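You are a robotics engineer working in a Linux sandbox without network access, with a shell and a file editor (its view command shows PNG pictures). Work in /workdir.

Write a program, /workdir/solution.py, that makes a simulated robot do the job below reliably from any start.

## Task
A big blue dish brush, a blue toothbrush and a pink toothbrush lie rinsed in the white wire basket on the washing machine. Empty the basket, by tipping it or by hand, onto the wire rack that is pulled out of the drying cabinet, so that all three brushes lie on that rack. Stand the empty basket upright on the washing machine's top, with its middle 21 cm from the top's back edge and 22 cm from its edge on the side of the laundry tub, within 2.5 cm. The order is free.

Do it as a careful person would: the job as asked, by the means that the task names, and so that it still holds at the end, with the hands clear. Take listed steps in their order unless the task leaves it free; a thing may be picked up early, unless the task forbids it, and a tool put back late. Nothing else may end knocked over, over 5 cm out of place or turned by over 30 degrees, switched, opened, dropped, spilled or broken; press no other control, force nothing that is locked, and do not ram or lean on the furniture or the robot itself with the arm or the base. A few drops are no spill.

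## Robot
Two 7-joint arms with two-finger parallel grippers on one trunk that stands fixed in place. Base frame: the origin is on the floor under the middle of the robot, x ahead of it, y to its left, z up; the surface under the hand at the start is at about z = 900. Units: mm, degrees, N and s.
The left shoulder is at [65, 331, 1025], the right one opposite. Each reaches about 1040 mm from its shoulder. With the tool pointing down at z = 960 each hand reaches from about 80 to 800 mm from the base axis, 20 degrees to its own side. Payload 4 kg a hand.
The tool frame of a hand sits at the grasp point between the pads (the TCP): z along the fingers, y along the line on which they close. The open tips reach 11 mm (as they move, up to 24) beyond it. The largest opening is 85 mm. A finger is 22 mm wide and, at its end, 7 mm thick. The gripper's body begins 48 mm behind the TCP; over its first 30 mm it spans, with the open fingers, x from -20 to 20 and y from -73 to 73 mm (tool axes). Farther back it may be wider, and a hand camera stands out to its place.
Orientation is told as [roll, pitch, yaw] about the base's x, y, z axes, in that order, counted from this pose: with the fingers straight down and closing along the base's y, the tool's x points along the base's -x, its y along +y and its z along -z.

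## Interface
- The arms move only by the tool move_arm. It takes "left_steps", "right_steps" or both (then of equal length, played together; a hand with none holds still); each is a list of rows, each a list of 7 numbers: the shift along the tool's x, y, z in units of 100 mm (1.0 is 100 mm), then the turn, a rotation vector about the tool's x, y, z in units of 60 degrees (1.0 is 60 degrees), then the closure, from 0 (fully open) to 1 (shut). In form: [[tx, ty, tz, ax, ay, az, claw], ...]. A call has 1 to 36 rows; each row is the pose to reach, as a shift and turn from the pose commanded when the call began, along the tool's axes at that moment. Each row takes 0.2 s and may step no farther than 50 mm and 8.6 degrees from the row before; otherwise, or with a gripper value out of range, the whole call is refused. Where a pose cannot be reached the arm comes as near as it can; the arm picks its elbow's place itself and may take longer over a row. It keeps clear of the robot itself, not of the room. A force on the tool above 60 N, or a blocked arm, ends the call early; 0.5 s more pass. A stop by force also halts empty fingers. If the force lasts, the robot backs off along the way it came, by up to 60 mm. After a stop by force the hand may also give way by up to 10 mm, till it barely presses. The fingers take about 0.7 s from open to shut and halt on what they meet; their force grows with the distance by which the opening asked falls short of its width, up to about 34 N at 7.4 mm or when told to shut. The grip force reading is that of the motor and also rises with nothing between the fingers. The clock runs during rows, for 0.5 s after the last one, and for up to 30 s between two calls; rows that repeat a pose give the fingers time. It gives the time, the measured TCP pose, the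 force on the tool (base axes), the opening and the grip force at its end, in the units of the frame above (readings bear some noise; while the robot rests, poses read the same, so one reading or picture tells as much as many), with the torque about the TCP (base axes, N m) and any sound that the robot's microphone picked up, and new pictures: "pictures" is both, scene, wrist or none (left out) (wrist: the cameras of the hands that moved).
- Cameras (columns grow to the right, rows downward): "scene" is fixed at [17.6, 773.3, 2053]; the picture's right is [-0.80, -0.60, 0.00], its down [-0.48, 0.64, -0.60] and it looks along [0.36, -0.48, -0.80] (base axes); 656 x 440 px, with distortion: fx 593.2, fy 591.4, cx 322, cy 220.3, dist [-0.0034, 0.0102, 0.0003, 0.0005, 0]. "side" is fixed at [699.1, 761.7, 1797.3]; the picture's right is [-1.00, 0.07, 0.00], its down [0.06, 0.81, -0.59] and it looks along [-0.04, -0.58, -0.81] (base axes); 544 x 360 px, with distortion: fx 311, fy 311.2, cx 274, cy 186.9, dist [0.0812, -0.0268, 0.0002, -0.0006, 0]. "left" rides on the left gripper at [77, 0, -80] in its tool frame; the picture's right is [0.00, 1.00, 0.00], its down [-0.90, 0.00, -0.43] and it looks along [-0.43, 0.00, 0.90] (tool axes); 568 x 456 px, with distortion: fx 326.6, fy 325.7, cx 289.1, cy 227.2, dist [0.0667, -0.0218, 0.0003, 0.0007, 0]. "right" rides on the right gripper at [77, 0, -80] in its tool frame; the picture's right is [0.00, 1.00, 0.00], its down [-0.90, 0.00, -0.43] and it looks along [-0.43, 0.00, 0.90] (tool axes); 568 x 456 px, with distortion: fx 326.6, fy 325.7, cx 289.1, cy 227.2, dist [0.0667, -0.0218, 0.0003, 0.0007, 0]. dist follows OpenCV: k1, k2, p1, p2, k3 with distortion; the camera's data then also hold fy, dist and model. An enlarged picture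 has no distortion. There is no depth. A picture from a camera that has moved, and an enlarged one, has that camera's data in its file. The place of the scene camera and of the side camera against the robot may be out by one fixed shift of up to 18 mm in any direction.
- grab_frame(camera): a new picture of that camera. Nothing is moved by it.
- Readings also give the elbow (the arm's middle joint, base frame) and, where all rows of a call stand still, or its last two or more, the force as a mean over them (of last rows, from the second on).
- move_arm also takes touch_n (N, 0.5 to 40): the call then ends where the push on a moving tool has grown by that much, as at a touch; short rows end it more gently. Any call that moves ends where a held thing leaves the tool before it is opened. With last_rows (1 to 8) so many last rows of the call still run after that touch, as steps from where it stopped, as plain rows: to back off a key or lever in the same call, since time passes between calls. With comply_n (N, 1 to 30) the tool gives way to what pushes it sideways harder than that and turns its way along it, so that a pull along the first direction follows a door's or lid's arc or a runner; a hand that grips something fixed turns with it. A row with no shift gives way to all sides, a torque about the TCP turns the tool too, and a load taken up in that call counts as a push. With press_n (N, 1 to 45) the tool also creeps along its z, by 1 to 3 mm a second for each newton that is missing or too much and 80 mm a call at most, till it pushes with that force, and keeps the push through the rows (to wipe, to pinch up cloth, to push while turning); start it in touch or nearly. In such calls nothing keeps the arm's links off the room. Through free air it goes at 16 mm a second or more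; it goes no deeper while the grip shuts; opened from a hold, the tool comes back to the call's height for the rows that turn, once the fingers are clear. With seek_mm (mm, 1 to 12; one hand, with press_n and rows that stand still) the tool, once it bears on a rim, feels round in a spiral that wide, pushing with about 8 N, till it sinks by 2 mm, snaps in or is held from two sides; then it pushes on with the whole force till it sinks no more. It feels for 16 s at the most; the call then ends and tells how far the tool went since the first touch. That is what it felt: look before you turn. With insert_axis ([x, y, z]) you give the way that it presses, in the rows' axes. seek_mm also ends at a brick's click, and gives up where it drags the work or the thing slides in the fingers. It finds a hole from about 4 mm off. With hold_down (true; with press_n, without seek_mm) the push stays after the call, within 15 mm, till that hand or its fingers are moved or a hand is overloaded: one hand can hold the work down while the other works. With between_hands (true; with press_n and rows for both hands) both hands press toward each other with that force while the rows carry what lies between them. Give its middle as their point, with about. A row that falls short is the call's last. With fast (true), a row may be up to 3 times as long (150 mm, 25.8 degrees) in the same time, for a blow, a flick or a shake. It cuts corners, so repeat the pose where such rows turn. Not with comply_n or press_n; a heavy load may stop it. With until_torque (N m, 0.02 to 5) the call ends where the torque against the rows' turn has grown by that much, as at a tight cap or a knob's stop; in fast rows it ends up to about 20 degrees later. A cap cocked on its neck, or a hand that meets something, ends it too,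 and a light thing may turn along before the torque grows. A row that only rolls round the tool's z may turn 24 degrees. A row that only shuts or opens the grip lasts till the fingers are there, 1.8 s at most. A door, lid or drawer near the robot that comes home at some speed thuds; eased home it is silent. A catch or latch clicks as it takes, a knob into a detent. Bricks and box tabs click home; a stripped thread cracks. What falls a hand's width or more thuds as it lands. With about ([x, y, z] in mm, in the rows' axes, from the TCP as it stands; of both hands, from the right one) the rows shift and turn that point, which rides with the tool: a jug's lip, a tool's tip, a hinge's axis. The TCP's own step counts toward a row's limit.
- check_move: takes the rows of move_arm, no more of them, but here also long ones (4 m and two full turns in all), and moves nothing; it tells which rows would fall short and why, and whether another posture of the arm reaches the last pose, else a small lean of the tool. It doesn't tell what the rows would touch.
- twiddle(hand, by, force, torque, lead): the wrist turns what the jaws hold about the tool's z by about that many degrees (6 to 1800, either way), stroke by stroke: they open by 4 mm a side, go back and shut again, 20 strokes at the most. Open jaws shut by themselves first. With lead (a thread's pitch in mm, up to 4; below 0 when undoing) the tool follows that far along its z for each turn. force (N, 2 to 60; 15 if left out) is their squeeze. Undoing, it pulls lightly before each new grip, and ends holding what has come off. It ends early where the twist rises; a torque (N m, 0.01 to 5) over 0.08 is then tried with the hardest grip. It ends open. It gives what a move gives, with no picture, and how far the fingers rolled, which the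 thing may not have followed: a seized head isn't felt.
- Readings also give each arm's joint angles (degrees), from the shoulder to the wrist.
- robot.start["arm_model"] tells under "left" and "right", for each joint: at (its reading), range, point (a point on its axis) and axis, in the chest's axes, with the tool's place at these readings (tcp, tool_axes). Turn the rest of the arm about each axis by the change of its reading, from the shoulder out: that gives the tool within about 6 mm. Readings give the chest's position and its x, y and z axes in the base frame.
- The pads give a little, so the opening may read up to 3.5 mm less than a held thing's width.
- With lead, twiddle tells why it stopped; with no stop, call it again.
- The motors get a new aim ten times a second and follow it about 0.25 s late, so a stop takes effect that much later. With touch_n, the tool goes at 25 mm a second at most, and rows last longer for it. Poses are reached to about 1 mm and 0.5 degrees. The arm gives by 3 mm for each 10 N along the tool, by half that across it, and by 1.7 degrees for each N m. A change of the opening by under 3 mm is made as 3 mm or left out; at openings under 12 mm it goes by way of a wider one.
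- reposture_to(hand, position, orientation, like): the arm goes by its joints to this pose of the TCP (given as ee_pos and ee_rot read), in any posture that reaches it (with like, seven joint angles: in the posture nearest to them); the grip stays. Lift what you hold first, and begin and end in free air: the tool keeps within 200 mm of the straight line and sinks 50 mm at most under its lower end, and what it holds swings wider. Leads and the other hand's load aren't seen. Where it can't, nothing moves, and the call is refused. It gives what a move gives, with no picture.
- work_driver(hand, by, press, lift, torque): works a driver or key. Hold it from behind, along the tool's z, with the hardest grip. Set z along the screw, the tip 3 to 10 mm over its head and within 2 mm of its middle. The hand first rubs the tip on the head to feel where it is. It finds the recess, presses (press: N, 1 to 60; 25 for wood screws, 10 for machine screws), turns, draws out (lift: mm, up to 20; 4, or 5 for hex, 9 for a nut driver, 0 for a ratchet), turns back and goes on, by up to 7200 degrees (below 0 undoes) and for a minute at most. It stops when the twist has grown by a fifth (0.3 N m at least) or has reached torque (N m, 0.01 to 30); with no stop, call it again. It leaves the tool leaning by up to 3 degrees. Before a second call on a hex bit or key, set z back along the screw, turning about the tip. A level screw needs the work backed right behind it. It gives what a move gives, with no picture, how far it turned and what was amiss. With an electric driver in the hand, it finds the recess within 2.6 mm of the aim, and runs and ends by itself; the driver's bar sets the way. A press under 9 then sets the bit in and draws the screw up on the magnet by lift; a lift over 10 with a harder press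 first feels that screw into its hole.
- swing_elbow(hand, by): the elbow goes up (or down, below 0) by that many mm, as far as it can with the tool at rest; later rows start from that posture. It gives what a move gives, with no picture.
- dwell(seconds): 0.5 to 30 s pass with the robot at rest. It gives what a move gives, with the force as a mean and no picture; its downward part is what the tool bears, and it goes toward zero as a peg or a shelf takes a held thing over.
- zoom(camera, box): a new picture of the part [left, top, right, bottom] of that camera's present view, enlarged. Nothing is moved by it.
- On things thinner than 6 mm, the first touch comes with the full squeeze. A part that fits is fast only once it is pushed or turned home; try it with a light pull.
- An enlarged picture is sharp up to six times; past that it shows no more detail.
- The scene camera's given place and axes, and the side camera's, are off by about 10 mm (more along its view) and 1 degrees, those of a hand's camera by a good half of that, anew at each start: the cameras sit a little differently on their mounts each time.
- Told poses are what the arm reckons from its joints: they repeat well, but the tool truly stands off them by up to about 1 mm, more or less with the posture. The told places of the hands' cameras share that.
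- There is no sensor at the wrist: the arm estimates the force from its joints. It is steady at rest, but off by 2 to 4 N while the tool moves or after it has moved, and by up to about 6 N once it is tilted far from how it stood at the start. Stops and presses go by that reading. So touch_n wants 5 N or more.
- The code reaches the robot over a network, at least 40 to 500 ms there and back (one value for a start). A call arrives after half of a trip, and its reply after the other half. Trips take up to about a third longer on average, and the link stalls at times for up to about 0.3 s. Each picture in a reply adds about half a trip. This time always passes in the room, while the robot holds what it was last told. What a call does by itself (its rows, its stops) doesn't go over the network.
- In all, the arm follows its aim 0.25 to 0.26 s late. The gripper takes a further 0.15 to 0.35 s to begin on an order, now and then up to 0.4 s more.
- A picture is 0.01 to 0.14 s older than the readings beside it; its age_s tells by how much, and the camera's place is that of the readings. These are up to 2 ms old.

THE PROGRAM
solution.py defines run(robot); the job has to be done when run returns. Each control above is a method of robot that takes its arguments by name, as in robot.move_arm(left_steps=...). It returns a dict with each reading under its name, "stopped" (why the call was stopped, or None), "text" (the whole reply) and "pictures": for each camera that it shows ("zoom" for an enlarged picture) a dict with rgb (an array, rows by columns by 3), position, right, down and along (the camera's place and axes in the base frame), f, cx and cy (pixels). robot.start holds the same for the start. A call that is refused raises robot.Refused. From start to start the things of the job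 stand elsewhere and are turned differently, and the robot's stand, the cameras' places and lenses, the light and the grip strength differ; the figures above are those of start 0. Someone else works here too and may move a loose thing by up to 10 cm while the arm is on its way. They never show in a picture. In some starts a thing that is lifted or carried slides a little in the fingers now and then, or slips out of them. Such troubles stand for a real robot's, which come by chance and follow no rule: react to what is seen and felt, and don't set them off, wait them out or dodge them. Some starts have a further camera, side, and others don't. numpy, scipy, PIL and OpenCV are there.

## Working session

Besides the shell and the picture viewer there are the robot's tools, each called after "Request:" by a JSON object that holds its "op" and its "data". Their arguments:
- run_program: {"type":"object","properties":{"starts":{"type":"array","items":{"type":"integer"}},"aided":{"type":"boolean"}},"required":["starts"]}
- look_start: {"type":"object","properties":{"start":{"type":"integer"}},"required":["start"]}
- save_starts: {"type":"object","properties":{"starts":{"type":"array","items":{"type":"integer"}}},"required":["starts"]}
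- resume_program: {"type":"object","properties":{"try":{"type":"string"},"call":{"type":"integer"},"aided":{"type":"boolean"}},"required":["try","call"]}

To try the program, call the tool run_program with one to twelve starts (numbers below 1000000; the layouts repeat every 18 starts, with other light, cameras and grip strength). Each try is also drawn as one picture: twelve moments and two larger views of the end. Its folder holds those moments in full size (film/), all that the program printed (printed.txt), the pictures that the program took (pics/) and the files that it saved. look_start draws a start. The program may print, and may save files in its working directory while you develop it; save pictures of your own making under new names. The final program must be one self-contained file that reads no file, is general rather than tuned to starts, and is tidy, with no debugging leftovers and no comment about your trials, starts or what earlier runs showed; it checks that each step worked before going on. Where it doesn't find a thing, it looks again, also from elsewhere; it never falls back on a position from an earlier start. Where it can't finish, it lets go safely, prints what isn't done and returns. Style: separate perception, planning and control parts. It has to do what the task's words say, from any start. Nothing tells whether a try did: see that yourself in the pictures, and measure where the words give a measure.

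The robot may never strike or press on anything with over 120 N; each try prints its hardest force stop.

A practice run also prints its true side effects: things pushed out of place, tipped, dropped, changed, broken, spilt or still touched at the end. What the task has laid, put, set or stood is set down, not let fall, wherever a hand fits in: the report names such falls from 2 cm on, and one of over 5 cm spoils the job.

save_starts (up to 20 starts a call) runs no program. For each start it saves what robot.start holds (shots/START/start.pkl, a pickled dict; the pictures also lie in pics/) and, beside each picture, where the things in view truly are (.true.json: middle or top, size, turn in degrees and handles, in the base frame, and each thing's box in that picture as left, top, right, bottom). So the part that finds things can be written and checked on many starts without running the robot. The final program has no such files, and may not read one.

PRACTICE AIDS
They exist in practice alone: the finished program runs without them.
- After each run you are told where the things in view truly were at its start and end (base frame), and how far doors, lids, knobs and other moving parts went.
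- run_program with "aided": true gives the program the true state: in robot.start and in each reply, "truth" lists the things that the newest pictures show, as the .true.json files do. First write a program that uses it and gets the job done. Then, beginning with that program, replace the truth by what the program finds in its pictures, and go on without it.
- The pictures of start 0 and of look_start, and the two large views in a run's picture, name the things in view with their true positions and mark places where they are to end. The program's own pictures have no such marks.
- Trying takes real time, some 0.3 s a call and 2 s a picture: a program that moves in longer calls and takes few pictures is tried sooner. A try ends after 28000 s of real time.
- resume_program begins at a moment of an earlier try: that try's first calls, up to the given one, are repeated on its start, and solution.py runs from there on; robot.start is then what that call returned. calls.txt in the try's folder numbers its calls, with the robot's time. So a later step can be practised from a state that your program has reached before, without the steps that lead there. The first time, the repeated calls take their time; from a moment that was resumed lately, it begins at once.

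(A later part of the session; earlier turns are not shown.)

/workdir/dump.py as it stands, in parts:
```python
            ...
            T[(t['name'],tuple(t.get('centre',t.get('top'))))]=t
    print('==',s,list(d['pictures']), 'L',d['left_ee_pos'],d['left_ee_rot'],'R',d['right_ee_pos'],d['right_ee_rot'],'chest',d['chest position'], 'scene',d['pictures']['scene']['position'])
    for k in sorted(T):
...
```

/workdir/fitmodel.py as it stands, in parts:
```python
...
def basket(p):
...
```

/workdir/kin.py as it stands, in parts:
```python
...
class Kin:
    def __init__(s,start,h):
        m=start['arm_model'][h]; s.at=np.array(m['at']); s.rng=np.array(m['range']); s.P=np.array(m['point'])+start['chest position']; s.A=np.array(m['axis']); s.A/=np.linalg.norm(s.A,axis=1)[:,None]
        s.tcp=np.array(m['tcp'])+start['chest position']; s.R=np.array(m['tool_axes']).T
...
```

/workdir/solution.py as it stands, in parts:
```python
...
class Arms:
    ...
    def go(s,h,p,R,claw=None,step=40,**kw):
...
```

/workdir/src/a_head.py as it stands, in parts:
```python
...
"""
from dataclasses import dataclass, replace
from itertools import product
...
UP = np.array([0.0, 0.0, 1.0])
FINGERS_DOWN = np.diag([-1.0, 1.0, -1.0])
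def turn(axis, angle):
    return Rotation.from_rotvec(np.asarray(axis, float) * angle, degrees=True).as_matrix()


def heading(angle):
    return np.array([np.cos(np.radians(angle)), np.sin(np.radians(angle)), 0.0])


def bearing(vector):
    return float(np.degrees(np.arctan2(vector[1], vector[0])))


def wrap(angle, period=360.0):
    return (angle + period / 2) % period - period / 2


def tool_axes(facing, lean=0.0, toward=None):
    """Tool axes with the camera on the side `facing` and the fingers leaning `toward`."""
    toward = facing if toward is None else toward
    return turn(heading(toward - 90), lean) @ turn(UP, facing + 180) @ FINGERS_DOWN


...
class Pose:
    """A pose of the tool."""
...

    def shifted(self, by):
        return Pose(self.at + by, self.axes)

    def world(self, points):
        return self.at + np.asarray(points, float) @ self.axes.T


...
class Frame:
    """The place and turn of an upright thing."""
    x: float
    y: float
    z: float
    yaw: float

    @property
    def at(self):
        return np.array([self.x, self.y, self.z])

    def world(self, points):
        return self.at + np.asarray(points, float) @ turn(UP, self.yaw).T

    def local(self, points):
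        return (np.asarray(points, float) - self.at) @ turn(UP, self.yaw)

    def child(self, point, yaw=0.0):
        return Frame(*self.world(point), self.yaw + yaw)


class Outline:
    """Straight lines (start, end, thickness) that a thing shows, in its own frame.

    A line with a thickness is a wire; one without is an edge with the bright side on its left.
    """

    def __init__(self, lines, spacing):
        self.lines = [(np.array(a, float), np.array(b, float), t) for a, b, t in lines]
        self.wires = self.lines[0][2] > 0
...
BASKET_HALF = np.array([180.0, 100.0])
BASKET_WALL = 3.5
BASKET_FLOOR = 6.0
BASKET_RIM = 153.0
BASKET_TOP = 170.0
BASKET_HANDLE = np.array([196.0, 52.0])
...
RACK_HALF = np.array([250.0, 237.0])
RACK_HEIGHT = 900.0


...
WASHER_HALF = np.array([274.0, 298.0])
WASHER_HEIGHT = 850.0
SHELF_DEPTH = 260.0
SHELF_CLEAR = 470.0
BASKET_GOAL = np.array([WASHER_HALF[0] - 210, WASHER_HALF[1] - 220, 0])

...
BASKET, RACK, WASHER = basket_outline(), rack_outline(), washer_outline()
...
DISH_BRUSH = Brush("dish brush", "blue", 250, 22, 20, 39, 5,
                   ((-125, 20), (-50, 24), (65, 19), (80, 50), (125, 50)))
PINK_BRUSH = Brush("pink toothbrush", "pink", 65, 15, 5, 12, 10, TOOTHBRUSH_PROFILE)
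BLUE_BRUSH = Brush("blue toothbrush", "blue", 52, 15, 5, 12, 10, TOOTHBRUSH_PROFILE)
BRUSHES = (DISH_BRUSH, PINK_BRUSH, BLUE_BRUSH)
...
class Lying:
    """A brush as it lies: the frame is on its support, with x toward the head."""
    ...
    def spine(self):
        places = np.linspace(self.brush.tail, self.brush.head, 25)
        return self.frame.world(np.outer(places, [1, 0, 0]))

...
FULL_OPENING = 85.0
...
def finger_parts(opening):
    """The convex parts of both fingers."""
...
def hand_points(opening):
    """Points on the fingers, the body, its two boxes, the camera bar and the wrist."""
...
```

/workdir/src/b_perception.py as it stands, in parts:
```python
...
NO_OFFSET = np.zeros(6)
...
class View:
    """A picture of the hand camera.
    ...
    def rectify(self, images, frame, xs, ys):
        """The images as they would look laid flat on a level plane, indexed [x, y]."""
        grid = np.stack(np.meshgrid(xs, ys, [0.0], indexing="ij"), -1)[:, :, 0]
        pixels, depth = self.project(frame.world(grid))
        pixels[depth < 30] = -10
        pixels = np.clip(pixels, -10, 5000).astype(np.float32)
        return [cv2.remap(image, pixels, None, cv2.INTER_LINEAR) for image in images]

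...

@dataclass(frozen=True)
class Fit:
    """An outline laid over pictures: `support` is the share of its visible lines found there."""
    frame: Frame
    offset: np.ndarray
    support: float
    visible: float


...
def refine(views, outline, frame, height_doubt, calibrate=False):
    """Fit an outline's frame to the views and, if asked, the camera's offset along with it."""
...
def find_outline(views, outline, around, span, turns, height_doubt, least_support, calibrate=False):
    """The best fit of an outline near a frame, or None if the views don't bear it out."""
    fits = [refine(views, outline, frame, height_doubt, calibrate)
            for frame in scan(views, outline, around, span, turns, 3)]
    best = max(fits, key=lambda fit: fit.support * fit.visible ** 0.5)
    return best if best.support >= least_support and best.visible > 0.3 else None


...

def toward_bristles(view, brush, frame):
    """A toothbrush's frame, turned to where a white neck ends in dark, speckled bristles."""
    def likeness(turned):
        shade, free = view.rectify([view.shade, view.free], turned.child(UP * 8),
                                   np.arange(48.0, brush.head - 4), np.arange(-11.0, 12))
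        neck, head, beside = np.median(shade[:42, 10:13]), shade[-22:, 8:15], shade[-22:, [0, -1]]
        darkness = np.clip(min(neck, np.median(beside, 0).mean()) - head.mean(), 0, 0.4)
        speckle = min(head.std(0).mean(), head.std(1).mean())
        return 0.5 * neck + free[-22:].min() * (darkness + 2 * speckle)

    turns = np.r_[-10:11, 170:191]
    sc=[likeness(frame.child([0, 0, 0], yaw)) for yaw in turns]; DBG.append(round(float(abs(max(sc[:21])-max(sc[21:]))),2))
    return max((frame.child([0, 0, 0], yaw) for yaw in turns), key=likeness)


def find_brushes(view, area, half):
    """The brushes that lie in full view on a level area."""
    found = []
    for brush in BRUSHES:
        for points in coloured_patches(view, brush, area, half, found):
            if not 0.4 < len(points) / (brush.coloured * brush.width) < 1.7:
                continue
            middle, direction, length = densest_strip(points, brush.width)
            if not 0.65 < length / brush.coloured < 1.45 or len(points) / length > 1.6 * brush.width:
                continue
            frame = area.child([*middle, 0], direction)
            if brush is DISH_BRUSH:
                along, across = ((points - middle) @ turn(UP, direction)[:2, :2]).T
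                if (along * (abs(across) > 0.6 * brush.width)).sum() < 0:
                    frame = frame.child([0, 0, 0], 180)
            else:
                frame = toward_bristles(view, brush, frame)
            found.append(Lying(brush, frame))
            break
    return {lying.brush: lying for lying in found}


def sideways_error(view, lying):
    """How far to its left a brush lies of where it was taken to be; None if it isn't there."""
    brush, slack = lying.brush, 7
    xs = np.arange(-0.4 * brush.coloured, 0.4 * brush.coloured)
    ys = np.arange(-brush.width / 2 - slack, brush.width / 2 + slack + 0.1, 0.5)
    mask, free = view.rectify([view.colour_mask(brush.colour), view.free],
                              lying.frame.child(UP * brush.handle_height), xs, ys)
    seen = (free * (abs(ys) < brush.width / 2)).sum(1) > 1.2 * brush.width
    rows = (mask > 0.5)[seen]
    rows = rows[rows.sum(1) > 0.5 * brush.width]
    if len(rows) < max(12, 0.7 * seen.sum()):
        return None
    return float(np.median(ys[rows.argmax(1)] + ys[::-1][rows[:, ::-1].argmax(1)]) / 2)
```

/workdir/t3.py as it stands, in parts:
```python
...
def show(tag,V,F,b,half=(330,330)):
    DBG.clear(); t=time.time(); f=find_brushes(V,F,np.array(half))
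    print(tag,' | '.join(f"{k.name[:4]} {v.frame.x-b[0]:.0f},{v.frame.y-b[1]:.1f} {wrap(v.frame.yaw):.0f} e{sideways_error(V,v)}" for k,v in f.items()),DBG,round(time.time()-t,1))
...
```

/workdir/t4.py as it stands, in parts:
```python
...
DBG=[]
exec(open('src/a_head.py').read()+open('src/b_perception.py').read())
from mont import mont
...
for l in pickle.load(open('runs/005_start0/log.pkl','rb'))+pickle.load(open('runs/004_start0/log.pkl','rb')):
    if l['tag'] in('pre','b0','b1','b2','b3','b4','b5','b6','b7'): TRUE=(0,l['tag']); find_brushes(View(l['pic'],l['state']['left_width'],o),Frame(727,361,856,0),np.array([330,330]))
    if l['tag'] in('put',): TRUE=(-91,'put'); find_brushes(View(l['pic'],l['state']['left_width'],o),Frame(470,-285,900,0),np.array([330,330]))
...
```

```bash
cd /workdir; python3 - <<'E'
s=open('src/b_perception.py').read()
a=s.index('def toward_bristles'); b=s.index('def find_brushes')
s=s[:a]+'''def toward_neck(view, frame):
    """A toothbrush's frame, turned to where its white neck stands out from both sides."""
    def ridge(turned):
        shade, free = view.rectify([view.shade, view.free], turned.child(UP * 8),
                                   np.arange(62.0, 94), np.arange(-7.0, 8))
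        across = np.median(shade, 0)
        neck, sides = across[5:10].mean(), (across[:2].mean(), across[-2:].mean())
        return free.mean() * (min(neck - max(sides), 0.2) + 0.5 * min(neck - min(sides), 0.3))

    return max((frame.child([0, 0, 0], yaw) for yaw in np.r_[-10:11, 170:191]), key=ridge)


'''+s[b:]
s=s.replace("frame = toward_bristles(view, brush, frame)","frame = toward_neck(view, frame)")
s=s.replace('''    """How far to its left a brush lies of where it was taken to be; None if it isn't there."""''','''    """How far to its left a brush lies of where it was taken to be, as far as that shows.

    None if its place is in view and it isn't there.
    """''')
s=s.replace('''    rows = (mask > 0.5)[seen]
''','''    if seen.sum() < 12:
        return 0.0
    rows = (mask > 0.5)[seen]
''').replace("if len(rows) < max(12, 0.7 * seen.sum()):","if len(rows) < 0.7 * seen.sum():")
open('src/b_perception.py','w').write(s)

s=open('src/a_head.py').read()
s=s.replace('''    def shifted(self, by):
        return Pose(self.at + by, self.axes)
''','''    @property
    def facing(self):
        return bearing(self.axes[:, 0])

    def shifted(self, by):
        return Pose(self.at + by, self.axes)

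    def spun(self, angle):
        return Pose(self.at, turn(UP, angle) @ self.axes)

    def toward(self, other, share):
        """A pose on the way to another; the camera never swings through the robot's side."""
        spin = other.facing - self.facing
        tilt = Rotation.from_matrix(other.spun(-spin).axes @ self.axes.T).as_rotvec(degrees=True)
        return Pose(self.at + share * (other.at - self.at),
                    turn(tilt, share) @ self.axes).spun(share * spin)

    def gap(self, other):
        """The distance and the angle to another pose."""
        return (np.linalg.norm(other.at - self.at),
                np.degrees(Rotation.from_matrix(other.axes @ self.axes.T).magnitude()))
''')
s=s.replace('''@dataclass(frozen=True)
class Frame:''','''def in_steps(start, poses, step=40.0, step_angle=7.0):
    """The way from a pose through further poses, in short steps."""
    steps = []
    for pose in poses:
        distance, angle = start.gap(pose)
        angle = max(angle, abs(pose.facing - start.facing))
        count = max(1, int(np.ceil(max(distance / step, angle / step_angle) - 0.05)))
        steps += [start.toward(pose, k / count) for k in range(1, count + 1)]
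        start = pose
    return steps


@dataclass(frozen=True)
class Frame:''')
s=s.replace('''    def child(self, point, yaw=0.0):
        return Frame(*self.world(point), self.yaw + yaw)
''','''    def child(self, point, yaw=0.0):
        return Frame(*self.world(point), wrap(self.yaw + yaw))

    def pose(self, point, facing, lean=0.0, toward=None):
        """A pose of the tool that is given in this frame."""
        return Pose(self.world(point), tool_axes(facing, lean, toward)).spun(self.yaw)

    def margin(self, points, half):
        """How far points lie inside a rectangle about this frame."""
        return (half - abs(self.local(points)[..., :2])).min(-1)
''')
s=s.replace("RACK_HEIGHT = 900.0\n","")
s=s.replace("BASKET_GOAL = ","RACK_NEAR = np.array([-355.0, -585.0, 50.0])\nBASKET_GOAL = ")
s=s.replace("from dataclasses import dataclass, replace","from dataclasses import dataclass, field, replace")
open('src/a_head.py','w').write(s)
E
cat > src/c_planning.py <<'E'


# ======================================================================================
# Planning
# ======================================================================================

ARM_REACH = 706.0
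WRIST_LENGTH = 310.0
CABINET_OVERHANG = 22.0
OVER_WASHER = 260.0
OVER_RACK = 110.0
CORNER_BERTH = 178.0
RACK_EDGE_MARGIN = 18.0

SURVEY_POSES = [Pose(np.array(at), tool_axes(0, lean)) for at, lean in (
    ((430.0, 300.0, 1200.0), 50), ((390.0, 390.0, 1240.0), 55), ((390.0, 220.0, 1240.0), 45))]
SURVEY_JOINTS = [0, -15, 0, 105, 0, 40, 0]
PARK_POSE = Pose(np.array([230.0, -330.0, 1510.0]), tool_axes(180, 55, 0))
PARK_JOINTS = [0, -25, 0, 50, 0, 100, 170]


@dataclass
class Scene:
    """What has been seen of the room."""
    washer: Frame = None
    rack: Frame = None
    basket: Frame = None
    on_rack: dict = field(default_factory=dict)

    @property
    def corner(self):
        """The washer's front corner at the cabinet."""
        return self.washer.child([*-WASHER_HALF, 0])

    @property
    def goal(self):
        return self.washer.child(BASKET_GOAL)

    def in_basket(self, point):
        return self.basket.margin(point, BASKET_HALF) > 0

    def on_rack_side(self, point):
        return self.corner.local(point)[1] < 0

    def is_laid(self, brush):
        return (brush in self.on_rack and
                self.rack.margin(self.on_rack[brush].spine(), RACK_HALF).min() > RACK_EDGE_MARGIN)

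    def furniture_clearance(self, points):
        """The least distance of points from the cabinet and the shelf."""
        x, y, z = self.corner.local(points).T
        cabinet = np.maximum(-CABINET_OVERHANG - x, y)
        shelf = np.maximum(2 * WASHER_HALF[0] - SHELF_DEPTH - x, SHELF_CLEAR - z)
        return min(cabinet.min(), shelf.min())

    def basket_clearance(self, points, inside):
        """The least distance from the basket's walls of points that belong in or outside it."""
        x, _, z = self.basket.local(points).T
        margin = self.basket.margin(points, BASKET_HALF)
        at_end = abs(x) > BASKET_HALF[0] - 10
        beside = margin if inside else -margin - at_end * (z > BASKET_RIM - 10) * BASKET_HANDLE
        above = z - np.where(at_end, BASKET_TOP, BASKET_RIM)
        return (np.maximum(beside, above) - BASKET_WALL).min()


def brush_clearance(points, brushes):
    """The least distance of points from the brushes."""
    return min((np.maximum(lying.distance(points), points[:, 2] - lying.frame.z - lying.brush.top).min()
                for lying in brushes), default=np.inf)


@dataclass(frozen=True)
class Grip:
    """A way to take a brush: at `pose` the open finger tips just touch its support."""
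    lying: Lying
    pose: Pose
    opening: float
    clearance: float
    merit: float


class Planner:
    """Chooses the poses of the left hand and the ways between them."""

    def __init__(self, scene, shoulder):
        self.scene, self.shoulder = scene, shoulder

    def reaches(self, pose):
        return np.linalg.norm(pose.world([0, 0, -WRIST_LENGTH]) - self.shoulder) <= ARM_REACH

    def within_reach(self, pose):
        """The pose, with the fingers leaning outward as far as the arm needs."""
        axis = heading(bearing(pose.at - self.shoulder) - 90)
        leaning = (Pose(pose.at, turn(axis, angle) @ pose.axes) for angle in np.arange(0, 40, 0.5))
        return next(filter(self.reaches, leaning), pose)

    def raised(self, pose):
        """The pose, lifted straight up if need be, clear of the basket or the rack."""
        scene = self.scene
        level = (scene.washer.z + RACK_NEAR[2] + OVER_RACK if scene.on_rack_side(pose.at)
                 else scene.washer.z + OVER_WASHER)
        return pose.shifted(UP * max(level - pose.at[2], 0))

    def line(self, start, *poses):
        return [self.within_reach(pose) for pose in in_steps(start, poses)]

    def route(self, start, goal):
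        """The way up from a pose and round the cabinet's corner to above another."""
        corner = self.scene.corner
        first, last = self.raised(start), self.raised(goal)
        begin, end = (bearing(corner.local(pose.at)) % 360 for pose in (first, last))
        angles = sorted((a for a in (110, 150, 190) if min(begin, end) < a < max(begin, end)),
                        reverse=begin > end)
        arc = [Pose(corner.world(heading(angle) * CORNER_BERTH + UP * OVER_WASHER),
                    first.toward(last, k / (len(angles) + 0.5)).axes)
               for k, angle in enumerate(angles, 1)]
        return self.line(start, first, *arc, last)

    def rack_survey(self):
        corner = self.scene.corner
        return [corner.pose([-170, -60, 280], -75, 40), corner.pose([-170, -200, 230], 0, 15, -60),
                corner.pose([-170, -200, 230], -130, 10, -60), corner.pose([-230, -130, 300], -50, 35),
                corner.pose([-150, -30, 330], -100, 35)]

    def washer_overviews(self):
        corner = self.scene.corner
        return [corner.pose([130, 380, 330], 0, 45), corner.pose([-100, 300, 350], 0, 48),
                corner.pose([100, 190, 320], 0, 35), corner.pose([-40, 430, 320], -15, 25)]

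    def rack_overviews(self):
        middle = self.scene.rack.world([-110, 110, 0])
        return [self.view_over(middle), self.rack_survey()[0], *self.rack_survey()[3:]]

    def view_over(self, point):
        """A pose from which the camera looks down on a point, or as nearly as there is room."""
        corner = self.scene.corner
        x, y, _ = corner.local(point)
        if self.scene.on_rack_side(point):
            return corner.pose([min(x, -130), max(y + 60, -230), 310], -90, 25)
        return corner.pose([min(x - 60, 210), max(y, 115), 300], 0, 25)

    def grip_pose(self, lying, place, facing, pitch, roll, opening):
        axes = turn(heading(facing), roll) @ tool_axes(facing, pitch)
        handle = Pose(lying.frame.world([place, 0, lying.brush.handle_height]), axes)
        lowest = handle.world(np.vstack(finger_parts(opening)))[:, 2].min()
        return handle.shifted(axes[:, 2] * (lying.frame.z - lowest) / axes[2, 2])

    def grip(self, lying, others, failed):
        """The best grip on a brush, away from those that failed; None if none is in reach."""
        brush, scene = lying.brush, self.scene
        opening = brush.width * 1.2 + 9
        hand, inside = hand_points(opening), scene.in_basket(lying.frame.at)
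        facings = [f for f in wrap(lying.frame.yaw + np.array([0, 180])) if -125 < f < 100]
        grips = []
        for facing, shift, pitch, roll in product(facings, range(-30, 31, 10), range(-15, 21, 5),
                                                  range(-21, 22, 3)):
            pose = self.grip_pose(lying, brush.grip + shift, facing, pitch, roll, opening)
            points = pose.world(hand)
            if not self.reaches(pose) or scene.furniture_clearance(points) < 12:
                continue
            wall, neighbour = scene.basket_clearance(points, inside), brush_clearance(points, others)
            merit = (min(wall, 6) + min(neighbour, 4) - 0.25 * abs(roll) - 0.15 * abs(pitch)
                     - 0.08 * abs(shift) - 4 * sum(pose.gap(old)[0] < 8 for old in failed))
            grips.append(Grip(lying, pose, opening, min(wall, neighbour), merit))
        return max(grips, key=lambda grip: grip.merit, default=None)

    def next_grip(self, brushes, wanted, failed):
        """The grip on the first wanted brush that is easy to take, else the best there is."""
        grips = []
        for lying in (brushes[brush] for brush in wanted if brush in brushes):
            grip = self.grip(lying, [other for other in brushes.values() if other is not lying], failed)
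            if grip and grip.merit > 3:
                return grip
            grips += [grip] if grip else []
        return max(grips, key=lambda grip: grip.merit, default=None)

    def laying_pose(self, grip):
        """The pose that lays a gripped brush across the rack's bars, in the roomiest place."""
        scene, lying, brush = self.scene, grip.lying, grip.lying.brush
        others = [other for other in scene.on_rack.values() if other.brush is not brush]
        hand, held_at = hand_points(grip.opening), lying.frame.local(grip.pose.at)
        spin = scene.rack.yaw - 90 - grip.pose.facing
        yaw = 90 * np.sign(wrap(lying.frame.yaw + spin - scene.rack.yaw))
        nearest = RACK_HALF[1] - 45 - (brush.head - brush.tail) / 2
        choices = []
        for x, y in product(range(-200, 1, 5), nearest - np.array([0, 40, 80])):
            frame = scene.rack.child([x, y, 0], yaw).child([-(brush.head + brush.tail) / 2, 0, 0])
            pose = Pose(frame.world(held_at), grip.pose.axes).spun(wrap(frame.yaw - lying.frame.yaw))
            points = pose.world(hand)
            room = min(brush_clearance(np.vstack([points, Lying(brush, frame).spine()]), others) * 1.2,
                       scene.furniture_clearance(points), (RACK_HALF[0] + x) / 2)
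            choices.append((min(room, 36) - 40 * (not self.reaches(pose)), -x, y, pose))
        return self.within_reach(max(choices, key=lambda choice: choice[:3])[3])

    def basket_grip(self, basket):
        """The pose that holds a basket by the rim of its long wall on the tub's side."""
        square = basket.child([0, 0, 0], wrap(basket.yaw - self.scene.washer.yaw, 180)
                              - (basket.yaw - self.scene.washer.yaw))
        square = replace(square, z=self.scene.washer.z)
        return square.pose([-8, BASKET_HALF[1], BASKET_RIM - 11], 0, 38)
E
cat > src/d_control.py <<'E'


# ======================================================================================
# Control
# ======================================================================================

ROWS_PER_CALL = 21
TOUCH_FORCE = 6.0
TOUCH_WINDOW = 8.0


class Trouble(Exception):
    """A step didn't work; the text tells what was seen or felt."""


class Arm:
    """Moves the left hand and checks that it did as told."""

    def __init__(self, robot):
        self.robot, self.reading, self.closure = robot, robot.start, 0.0

    @property
    def shoulder(self):
        start = self.robot.start
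        point = start["arm_model"]["left"]["point"][1]
        return np.array(start["chest position"]) + np.array(point) @ np.array(start["chest axes"])

    @property
    def pose(self):
        turned = Rotation.from_euler("xyz", self.reading["left_ee_rot"], degrees=True)
        return Pose(np.array(self.reading["left_ee_pos"], float), turned.as_matrix() @ FINGERS_DOWN)

    @property
    def opening(self):
        return self.reading["left_width"]

    @property
    def holds(self):
        return self.closure == 1 and self.opening > 1.5

    def picture(self):
        return self.robot.grab_frame(camera="left")["pictures"]["left"]

    def reposture(self, hand, pose, joints):
        turned = Rotation.from_matrix(pose.axes @ FINGERS_DOWN).as_euler("xyz", degrees=True)
        self.reading = self.robot.reposture_to(hand=hand, position=pose.at.tolist(),
                                               orientation=turned.tolist(), like=joints)
        if np.linalg.norm(self.reading[f"{hand}_ee_pos"] - pose.at) > 20:
            raise Trouble(f"the {hand} arm didn't take up its posture: {self.reading['stopped']}")

    def _row(self, pose):
        now = self.pose
        turned = Rotation.from_matrix(now.axes.T @ pose.axes).as_rotvec(degrees=True)
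        return np.r_[(pose.at - now.at) @ now.axes / 100, turned / 60, self.closure].tolist()

    def _play(self, poses, **options):
        """Go through the poses; True if the hand stopped early."""
        held = self.holds
        while poses:
            poses = in_steps(self.pose, poses, 45, 7.8)
            part, poses = poses[:ROWS_PER_CALL], poses[ROWS_PER_CALL:]
            self.reading = self.robot.move_arm(left_steps=[self._row(pose) for pose in part], **options)
            if held and (not self.holds or "left the tool" in (self.reading["stopped"] or "")):
                raise Trouble("what the hand held has left the fingers")
            if self.reading["stopped"]:
                return True
            distance, angle = self.pose.gap(part[-1])
            if distance > 12 or angle > 5:
                raise Trouble(f"the hand fell short by {distance:.0f} mm and {angle:.0f} degrees")
        return False

    def move(self, poses, opening=None):
        """Go through free air."""
        if opening is not None:
            self.closure = 1 - opening / FULL_OPENING
        if self._play(poses):
            raise Trouble(f"the hand was stopped: {self.reading['stopped']}")

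    def feel(self, poses):
        """Go slowly through poses that sink; True if the hand met something.

        A stop counts as a touch only if it repeats, since the force reading wavers.
        """
        stop = None
        while poses and self._play(poses, touch_n=TOUCH_FORCE):
            height = self.pose.at[2]
            if stop is not None and stop - height < 3:
                return True
            stop = height
            poses = in_steps(self.pose, [pose for pose in poses if pose.at[2] < height], 1.5)
        return False

    def touch_down(self, pose):
        """Lower the hand till it touches at about this pose; gives the height it ends above it."""
        near, beyond = pose.shifted(UP * TOUCH_WINDOW), pose.shifted(-UP * TOUCH_WINDOW)
        if self.pose.at[2] < near.at[2] or not self.feel(in_steps(self.pose, [near])):
            self._play(in_steps(self.pose, [beyond], 1.2), touch_n=TOUCH_FORCE)
        return self.pose.at[2] - pose.at[2]

    def set_fingers(self, opening):
        """Open or shut the fingers in place; gives the opening that they reach."""
        self.closure = 1 - opening / FULL_OPENING
        self.reading = self.robot.move_arm(left_steps=[[0.0] * 6 + [self.closure]])
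        return self.opening
E
cat > src/e_job.py <<'E'


# ======================================================================================
# The job
# ======================================================================================

BRUSH_TRIES = 14
BASKET_TRIES = 6
ROUNDS = 3
GOAL_TOLERANCE = 10.0
HOVER = 50.0
BASKET_OPENING = 42.0
BASKET_LIFT = 14.0
SEARCH_BORDER = 130.0


class Job:
    """The steps of the job, each with its check."""

    def __init__(self, robot):
        self.arm, self.scene = Arm(robot), Scene()
        self.plan = Planner(self.scene, self.arm.shoulder)
        self.troubles = (Trouble, robot.Refused)
        self.offset = NO_OFFSET
        self.taken_from = None
        self.failed_grips = []
        self.basket_stood = False

    # Looking

    def look(self, pose=None):
        """A view from where the hand is, or from a pose with the fingers wide open."""
        if pose is not None:
            self.arm.move(self.plan.route(self.arm.pose, pose), FULL_OPENING)
        return View(self.arm.picture(), self.arm.opening, self.offset)

    def survey(self):
        """Make room, find the furniture, and measure on the rack how the camera sits."""
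        self.arm.reposture("right", PARK_POSE, PARK_JOINTS)
        scene, around = self.scene, Frame(800, 300, WASHER_HEIGHT, 0)
        for pose in SURVEY_POSES:
            self.arm.reposture("left", pose, SURVEY_JOINTS)
            first = self.look()
            washer = find_outline([first], WASHER, around, 200, np.arange(-12, 13), 0.1, 0.6, True)
            if washer:
                break
        else:
            raise Trouble("the washing machine was not found")
        scene.washer, views = washer.frame, []
        for pose in self.plan.rack_survey():
            views.append(self.look(pose))
            rack = len(views) >= 3 and find_outline(views, RACK, scene.washer.child(RACK_NEAR),
                                                    120, np.arange(-6, 7), 3, 0.7, True)
            if rack:
                break
        else:
            raise Trouble("the rack was not found")
        scene.rack, self.offset, first.offset = rack.frame, rack.offset, rack.offset
        scene.washer = refine([first], WASHER, scene.washer, 0.1).frame

    def measure_washer(self):
        """Fit the washer's edges anew, from near enough to set the basket by them."""
        views = []
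        for pose in self.plan.washer_overviews():
            views.append(self.look(pose))
            fit = len(views) >= 2 and find_outline(views, WASHER, self.scene.washer, 30,
                                                   np.arange(-2, 3), 0.1, 0.65)
            if fit:
                self.scene.washer = fit.frame
                return
        raise Trouble("the edges of the washing machine were not found")

    def track_basket(self, view, around, span, turns):
        fit = find_outline([view], BASKET, replace(around, z=self.scene.washer.z), span,
                           np.arange(-turns, turns + 1, 2), 3, 0.6)
        if fit:
            self.scene.basket = replace(fit.frame, z=self.scene.washer.z)
        return fit is not None

    def find_basket(self):
        """Find the basket where it stands now; gives a view down into it."""
        scene = self.scene
        for pose in ([None] if scene.basket else []) + self.plan.washer_overviews():
            if pose is None or self.track_basket(self.look(pose), scene.washer, 260, 90):
                for _ in range(2):
                    before = scene.basket
                    view = self.look(self.plan.view_over(before.at))
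                    if not self.track_basket(view, before, 130, 24):
                        break
                    if np.linalg.norm(scene.basket.at - before.at) < 35:
                        return view
        raise Trouble("the basket was not found")

    def brushes_on_washer(self, view):
        scene = self.scene
        floor = scene.washer.child(UP * BASKET_FLOOR)
        found = find_brushes(view, floor, WASHER_HALF + SEARCH_BORDER)
        return {brush: lying if scene.in_basket(lying.frame.at)
                else Lying(brush, replace(lying.frame, z=scene.washer.z))
                for brush, lying in found.items()
                if scene.in_basket(lying.frame.at) or scene.washer.margin(lying.frame.at, WASHER_HALF) > 0}

    def check_rack(self, expected):
        """See which brushes lie on the rack, looking on till the expected ones are found."""
        scene, found = self.scene, {}
        for pose in self.plan.rack_overviews():
            seen = find_brushes(self.look(pose), scene.rack, RACK_HALF + SEARCH_BORDER)
            found = {brush: lying for brush, lying in seen.items()
                     if scene.rack.margin(lying.frame.at, RACK_HALF) > -60} | found
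            if all(brush in found for brush in expected):
                break
        scene.on_rack = found

    def find_loose_brushes(self, wanted):
        """The brushes in the first view from above that shows a wanted one."""
        found = self.brushes_on_washer(self.find_basket())
        if found.keys() & wanted:
            return found
        self.check_rack(BRUSHES)
        for brush in self.scene.on_rack.keys() & wanted:
            return self.scene.on_rack
        for pose in self.plan.washer_overviews():
            found = self.brushes_on_washer(self.look(pose))
            for brush in found.keys() & wanted:
                near = self.brushes_on_washer(self.look(self.plan.view_over(found[brush].frame.at)))
                return found | near
        return {}

    # The brushes

    def take(self, grip):
        """Come down on a brush, looking on the way, and shut the fingers on it; gives the grip made."""
        arm, name = self.arm, grip.lying.brush.name
        arm.move(self.plan.route(arm.pose, grip.pose), grip.opening)
        for height in (arm.pose.at[2] - grip.pose.at[2] - 60, HOVER):
            if arm.feel(self.plan.line(arm.pose, grip.pose.shifted(UP * max(height, HOVER)))):
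                raise Trouble(f"the hand met something on its way down to the {name}")
            error = sideways_error(self.look(), grip.lying)
            if error is None:
                raise Trouble(f"the {name} is no longer where it was seen")
        frame = grip.lying.frame.child([0, error, 0])
        pose = grip.pose.shifted(frame.at - grip.lying.frame.at)
        self.failed_grips.append(pose)
        arm.move([pose.shifted(UP * 25)])
        above = arm.touch_down(pose)
        if above > 4:
            raise Trouble(f"the fingers touched {above:.0f} mm too high at the {name}")
        width = arm.set_fingers(0)
        if not 0.35 < width / grip.lying.brush.width < 1.5:
            arm.set_fingers(grip.opening)
            raise Trouble(f"the fingers shut to {width:.0f} mm at the {name}")
        self.failed_grips.clear()
        self.taken_from = pose
        return replace(grip, lying=Lying(grip.lying.brush, frame), pose=pose)

    def put_down(self, pose):
        """Carry what is held to a pose, lower it till it bears, and let go."""
        arm = self.arm
        arm.move(self.plan.route(arm.pose, pose))
        above = arm.touch_down(pose) if not arm.feel(self.plan.line(arm.pose, pose.shifted(UP * 25))) else 25
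        if above > 15:
            raise Trouble("the brush met something well above its place")
        arm.set_fingers(arm.opening + 14)
        self.taken_from = None

    def move_brushes(self):
        scene = self.scene
        for _ in range(BRUSH_TRIES):
            wanted = [brush for brush in BRUSHES if not scene.is_laid(brush)]
            if not wanted:
                return
            try:
                brushes = self.find_loose_brushes(wanted)
                if any(map(scene.is_laid, wanted)):
                    continue
                grip = self.plan.next_grip(brushes, wanted, self.failed_grips)
                if grip is None:
                    print("No further brush was found in the hand's reach.")
                    return
                brush = grip.lying.brush
                scene.on_rack.pop(brush, None)
                grip = self.take(grip)
                self.put_down(self.plan.laying_pose(grip))
                self.check_rack([brush, *scene.on_rack])
            except self.troubles as trouble:
                print(f"Trying again: {trouble}.")
                self.recover()

    # The basket

    def carry_basket(self):
        arm, scene = self.arm, self.scene
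        seen = scene.basket
        pose = self.plan.basket_grip(seen)
        arm.move(self.plan.route(arm.pose, pose), BASKET_OPENING)
        arm.move(self.plan.line(arm.pose, pose.shifted(UP * 60)))
        if not self.track_basket(self.look(), seen, 130, 24):
            raise Trouble("the basket didn't show from above its rim")
        if np.linalg.norm(scene.basket.at - seen.at) > 8 or abs(scene.basket.yaw - seen.yaw) > 4:
            raise Trouble("the basket is no longer where it was seen")
        if arm.feel(self.plan.line(arm.pose, pose)):
            raise Trouble("the hand met something on its way down to the rim")
        width = arm.set_fingers(0)
        if not 1.5 < width < 14:
            arm.set_fingers(BASKET_OPENING)
            raise Trouble(f"the fingers shut to {width:.0f} mm at the rim")
        goal, lift = self.plan.basket_grip(scene.goal), UP * BASKET_LIFT
        arm.move(in_steps(arm.pose, [pose.shifted(lift)], 7)
                 + in_steps(pose.shifted(lift), [goal.shifted(lift)], 15, 4))
        arm.touch_down(goal)
        arm.set_fingers(BASKET_OPENING)

    def stand_basket(self):
        scene, measured = self.scene, False
        for tries_left in range(BASKET_TRIES, -1, -1):
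            try:
                if not measured:
                    self.measure_washer()
                    measured = True
                self.find_basket()
                off = np.linalg.norm(scene.basket.at - scene.goal.at)
                self.basket_stood = off < GOAL_TOLERANCE
                if self.basket_stood or not tries_left:
                    return
                self.carry_basket()
                scene.basket = scene.goal
            except self.troubles as trouble:
                print(f"Trying again: {trouble}.")
                self.recover()

    # Getting clear

    def let_go(self):
        """Set down what the hand still holds, and open it."""
        arm = self.arm
        if arm.holds and self.taken_from:
            self.put_down(self.taken_from)
        elif arm.holds:
            arm.touch_down(arm.pose.shifted(-UP * BASKET_LIFT))
            arm.set_fingers(BASKET_OPENING)
        self.taken_from = None

    def recover(self):
        """Bring the hand up empty after a trouble."""
        try:
            self.let_go()
            self.arm.move(self.plan.line(self.arm.pose, self.plan.raised(self.arm.pose)))
        except self.troubles as trouble:
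            print(f"Getting clear: {trouble}.")

    def undone(self):
        left = [f"the {brush.name} is not on the rack" for brush in BRUSHES
                if not self.scene.is_laid(brush)]
        return left + ([] if self.basket_stood else ["the basket is not at its place"])

    def do(self):
        self.survey()
        for _ in range(ROUNDS):
            self.move_brushes()
            self.stand_basket()
            laid = list(self.scene.on_rack)
            self.check_rack(laid)
            if all(map(self.scene.is_laid, laid)):
                break


def run(robot):
    job = Job(robot)
    try:
        job.do()
    except job.troubles as trouble:
        print(f"Giving up: {trouble}.")
        if job.scene.washer:
            job.recover()
    undone = job.undone()
    print("Not done: " + "; ".join(undone) + "." if undone else "Done.")
E
sed -i 's/^BASKET_HANDLE = .*/BASKET_HANDLE = 14.0/' src/a_head.py
cat > dev.py <<'E'


# ---- development logging (not part of the final program) ----
import pickle as _pk, time as _tm, traceback as _tb
_LOG = open("dev.txt", "w"); _VIEWS = []
def _say(*a): print(*a, file=_LOG, flush=True)
def _r(v, n=1): return np.round(np.asarray(v, float), n).tolist()
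class _Spy:
    def __init__(s, r): s._r = r; s.start = r.start; s.Refused = r.Refused; s.n = 0; s.last = r.start
    def __getattr__(s, name):
        def call(**kw):
            s.n += 1
            try: out = getattr(s._r, name)(**kw)
            except s.Refused as e:
                _say(s.n, name, "REFUSED", e); raise
            if name == "grab_frame":
                _VIEWS.append(dict(n=s.n, pic=out["pictures"]["left"], width=s.last["left_width"], truth=out.get("truth")))
                _say(s.n, "picture", len(_VIEWS) - 1)
            else:
                s.last = out
                _say(s.n, name[:4], len(kw.get("left_steps", [])), "T" if "touch_n" in kw else "", "t", out["clock"], out["left_ee_pos"], out["left_ee_rot"], "w", out["left_width"], "F", out["left_ft_force"], "q", _r(out["left_joint angles"], 0), (out["stopped"] or "")[:60])
            return out
        return call
def _wrap(owner, name, show):
    get = (lambda: owner[name]) if isinstance(owner, dict) else (lambda: getattr(owner, name))
    f = get()
    def g(*a, **k):
        t = _tm.process_time(); out = f(*a, **k); _say("   ", name, show(out, *a), f"({_tm.process_time() - t:.1f}s)"); return out
    owner.__setitem__(name, g) if isinstance(owner, dict) else setattr(owner, name, g)
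_fr = lambda f: f"{_r(f.at)} {f.yaw:.1f}"
_wrap(globals(), "find_outline", lambda o, v, ol, *a: ("B" if ol is BASKET else "R" if ol is RACK else "W") + (" None" if o is None else f" {_fr(o.frame)} s{o.support:.2f} v{o.visible:.2f} {_r(o.offset)}"))
_wrap(globals(), "find_brushes", lambda o, *a: " | ".join(f"{b.name[:4]} {_fr(l.frame)}" for b, l in o.items()))
_wrap(globals(), "sideways_error", lambda o, *a: o)
_wrap(Planner, "grip", lambda o, *a: o and f"{o.lying.brush.name} {_r(o.pose.at)} z{_r(o.pose.axes[:, 2], 2)} face {o.pose.facing:.0f} clear {o.clearance:.1f} merit {o.merit:.1f}")
_wrap(Planner, "laying_pose", lambda o, *a: f"{_r(o.at)} z{_r(o.axes[:, 2], 2)}")
_print = print
def print(*a, **k):
    _print(*a, **k)
    if "file" not in k: _print("PRINT", *a, file=_LOG, flush=True)
_run = run
def run(robot):
    try: _run(_Spy(robot))
    finally: _pk.dump(_VIEWS, open("views.pkl", "wb"))
E
cat > build.sh <<'E'
#!/bin/bash
cd /workdir; cat src/a_head.py src/b_perception.py src/c_planning.py src/d_control.py src/e_job.py > final.py
if [ "$1" = final ]; then cp final.py solution.py; else cat final.py dev.py $2 > solution.py; fi
python3 -m pyflakes final.py 2>/dev/null; python3 -c "import ast;ast.parse(open('solution.py').read())"; wc -l final.py
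E
chmod +x build.sh; ./build.sh
python3 - <<'E'
import pickle,time
exec(open('/workdir/final.py').read())
d=pickle.load(open('/workdir/shots/0/start.pkl','rb'))
class R: start=d
print(Arm(R).shoulder, d['arm_model']['left']['point'])
sc=Scene(Frame(825,300,850,0),Frame(470,-285,900,0),Frame(762,165,850,0)); P=Planner(sc,Arm(R).shoulder)
B={k:Lying(k,Frame(762+x,165+y,856,0)) for k,x,y in((DISH_BRUSH,0,35),(PINK_BRUSH,-62,-30),(BLUE_BRUSH,10,-5))}
for k in BRUSHES:
    t=time.time(); g=P.next_grip(B,[k],[]); print(g.pose.at,g.pose.axes[:,2],g.clearance,g.merit,time.time()-t)
    p=P.laying_pose(g); print('  ',p.at,p.axes[:,2],p.facing); B.pop(k)
    sc.on_rack[k]=Lying(k,Frame(p.at[0],p.at[1]+k.grip,900,-90))
    r=P.route(g.pose,p); print(len(r),[ (np.round(q.at).tolist(),round(q.facing),round(np.degrees(np.arccos(-q.axes[2,2])))) for q in r[::2]])
print(Rotation.from_matrix(PARK_POSE.axes@FINGERS_DOWN).as_euler('xyz',degrees=True))
E
```

```text
1174 final.py
[  65.36618  330.88694 1024.9    ] [[60.0, 330.0, -128.4], [65.3, 330.9, 0.0], [65.7, 366.1, 207.5], [57.9, 394.2, 416.0], [254.1, 325.0, 429.9], [354.8, 292.6, 436.5], [354.6, 292.4, 269.1]]
[765.62513556 198.78024235 883.7012467 ] [ 0.17364818  0.15405787 -0.97268314] 6.011676177058575 6.25 0.6532008647918701
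   [ 293.78024235 -221.62513556  927.7012467 ] [ 0.15405787 -0.17364818 -0.97268314] -91.58002418972049
27 [([766.0, 199.0, 921.0], -2, 13), ([766.0, 199.0, 997.0], -1, 16), ([766.0, 199.0, 1072.0], -1, 21), ([726.0, 195.0, 1110.0], -5, 19), ([648.0, 186.0, 1110.0], -13, 13), ([569.0, 178.0, 1110.0], -20, 13), ([490.0, 169.0, 1110.0], -27, 13), ([443.0, 130.0, 1110.0], -40, 13), ([397.0, 91.0, 1110.0], -53, 13), ([386.0, 31.0, 1110.0], -66, 13), ([376.0, -29.0, 1110.0], -79, 13), ([348.0, -93.0, 1077.0], -83, 13), ([321.0, -157.0, 1043.0], -87, 13), ([294.0, -222.0, 1010.0], -92, 13)]
[690.         136.01689614 880.40353433] [ 0.         -0.05233596 -0.99862953] 7.812375953646267 7.65 0.7407562732696533
   [ 381.01689614 -145.          924.40353433] [-5.23359562e-02 -1.16209167e-17 -9.98629535e-01] -90.0
24 [([690.0, 136.0, 919.0], 0, 3), ([690.0, 136.0, 995.0], 0, 3), ([690.0, 136.0, 1072.0], 0, 9), ([657.0, 142.0, 1110.0], -4, 7), ([590.0, 153.0, 1110.0], -13, 3), ([523.0, 164.0, 1110.0], -21, 3), ([467.0, 150.0, 1110.0], -32, 3), ([420.0, 111.0, 1110.0], -45, 3), ([392.0, 61.0, 1110.0], -58, 3), ([381.0, 1.0, 1110.0], -71, 3), ([377.0, -58.0, 1085.0], -80, 3), ([380.0, -116.0, 1035.0], -87, 3)]
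[778.48794326 160.         880.91786353] [ 1.73648178e-01  1.06328842e-17 -9.84807753e-01] 28.045 8.5 0.6086435317993164
   [ 435.         -201.48794326  924.91786353] [ 4.91905253e-17 -1.73648178e-01 -9.84807753e-01] -90.0
28 [([778.0, 160.0, 919.0], 0, 11), ([778.0, 160.0, 995.0], 0, 15), ([778.0, 160.0, 1072.0], 1, 22), ([742.0, 161.0, 1110.0], -3, 19), ([670.0, 163.0, 1110.0], -10, 10), ([598.0, 166.0, 1110.0], -16, 10), ([526.0, 168.0, 1110.0], -22, 10), ([467.0, 150.0, 1110.0], -32, 10), ([420.0, 111.0, 1110.0], -45, 10), ([392.0, 61.0, 1110.0], -58, 10), ([381.0, 1.0, 1110.0], -71, 10), ([386.0, -58.0, 1093.0], -79, 10), ([405.0, -115.0, 1060.0], -84, 10), ([425.0, -173.0, 1027.0], -88, 10)]
[ 2.50522485e-14 -5.50000000e+01 -2.70747937e-14]
```

Request:
{"op": "run_program", "data": {"starts": [18]}}

```text
start 18: the program ran to its end; ended at 427 s after 180 calls; force stops 0; side effects: none; picture: runs/007_start18/film.png
truly, at the start (base frame, mm): dish brush middle [727.0, 396.0, 876.0], turned 0.0 degrees; top of the middle drying rack top [470.0, -285.0, 900.0], turned -90.0 degrees; toothbrush middle [697.0, 331.0, 864.0], turned 0.0 degrees; toothbrush middle [767.0, 356.0, 864.0], turned 0.0 degrees; freezer basket middle [727.0, 361.0, 935.0], turned -90.0 degrees; washing machine top top [825.0, 300.0, 850.0], turned -90.0 degrees; middle drying rack middle [470.0, -285.0, 896.0], slid to 360.0 (shut 0.0, open 360.0); washing machine start button middle [544.0, 45.0, 760.0], slid to -0.0 (shut 0.0, open 2.0); washing machine power button middle [544.0, 150.0, 760.0], slid to -0.0 (shut 0.0, open 2.0)
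truly, at the end (base frame, mm): dish brush middle [299.0, -219.0, 920.0], turned -90.0 degrees; top of the middle drying rack top [470.0, -285.0, 900.0], turned -90.0 degrees; toothbrush middle [951.0, 298.0, 864.0], turned 10.0 degrees; toothbrush middle [390.0, -270.0, 908.0], turned -89.0 degrees; freezer basket middle [891.0, 376.0, 935.0], turned -89.0 degrees; washing machine top top [825.0, 300.0, 850.0], turned -90.0 degrees; middle drying rack middle [470.0, -285.0, 896.0], slid to 360.0 (shut 0.0, open 360.0)
truly, parts that move: middle drying rack slides from 0 (shut) to 360 (open) mm: 360 at the start, 360 to 360 on the way, 360 at the end; washing machine start button slides from 0 (shut) to 2 (open) mm: -0 at the start, -0 to -0 on the way, -0 at the end; washing machine power button slides from 0 (shut) to 2 (open) mm: -0 at the start, -0 to -0 on the way, -0 at the end; washing machine program dial turns from 0 (shut) to 315 (open) degrees: 0 at the start, 0 to 0 on the way, 0 at the end; drying cabinet door turns from 0 (shut) to 86 (open) degrees: 86 at the start, 86 to 86 on the way, 86 at the end; washing machine soap drawer slides from 0 (shut) to 200 (open) mm: 0 at the start, 0 to 0 on the way, 0 at the end; washing machine drum turns from 0 (shut) to 120 (open) degrees: 0 at the start, 0 to 0 on the way, 0 at the end
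Trying again: the fingers shut to 0 mm at the pink toothbrush.
Trying again: the fingers shut to 0 mm at the pink toothbrush.
Trying again: the hand met something on its way down to the pink toothbrush.
Trying again: the hand met something on its way down to the pink toothbrush.
Trying again: the hand met something on its way down to the pink toothbrush.
Trying again: the hand met something on its way down to the pink toothbrush.
Trying again: the hand met something on its way down to the pink toothbrush.
Trying again: the hand met something on its way down to the pink toothbrush.
Trying again: the hand met something on its way down to the pink toothbrush.
Trying again: the hand met something on its way down to the pink toothbrush.
Trying again: the hand met something on its way down to the pink toothbrush.
Trying again: the hand met something on its way down to the pink toothbrush.
Not done: the pink toothbrush is not on the rack.
```

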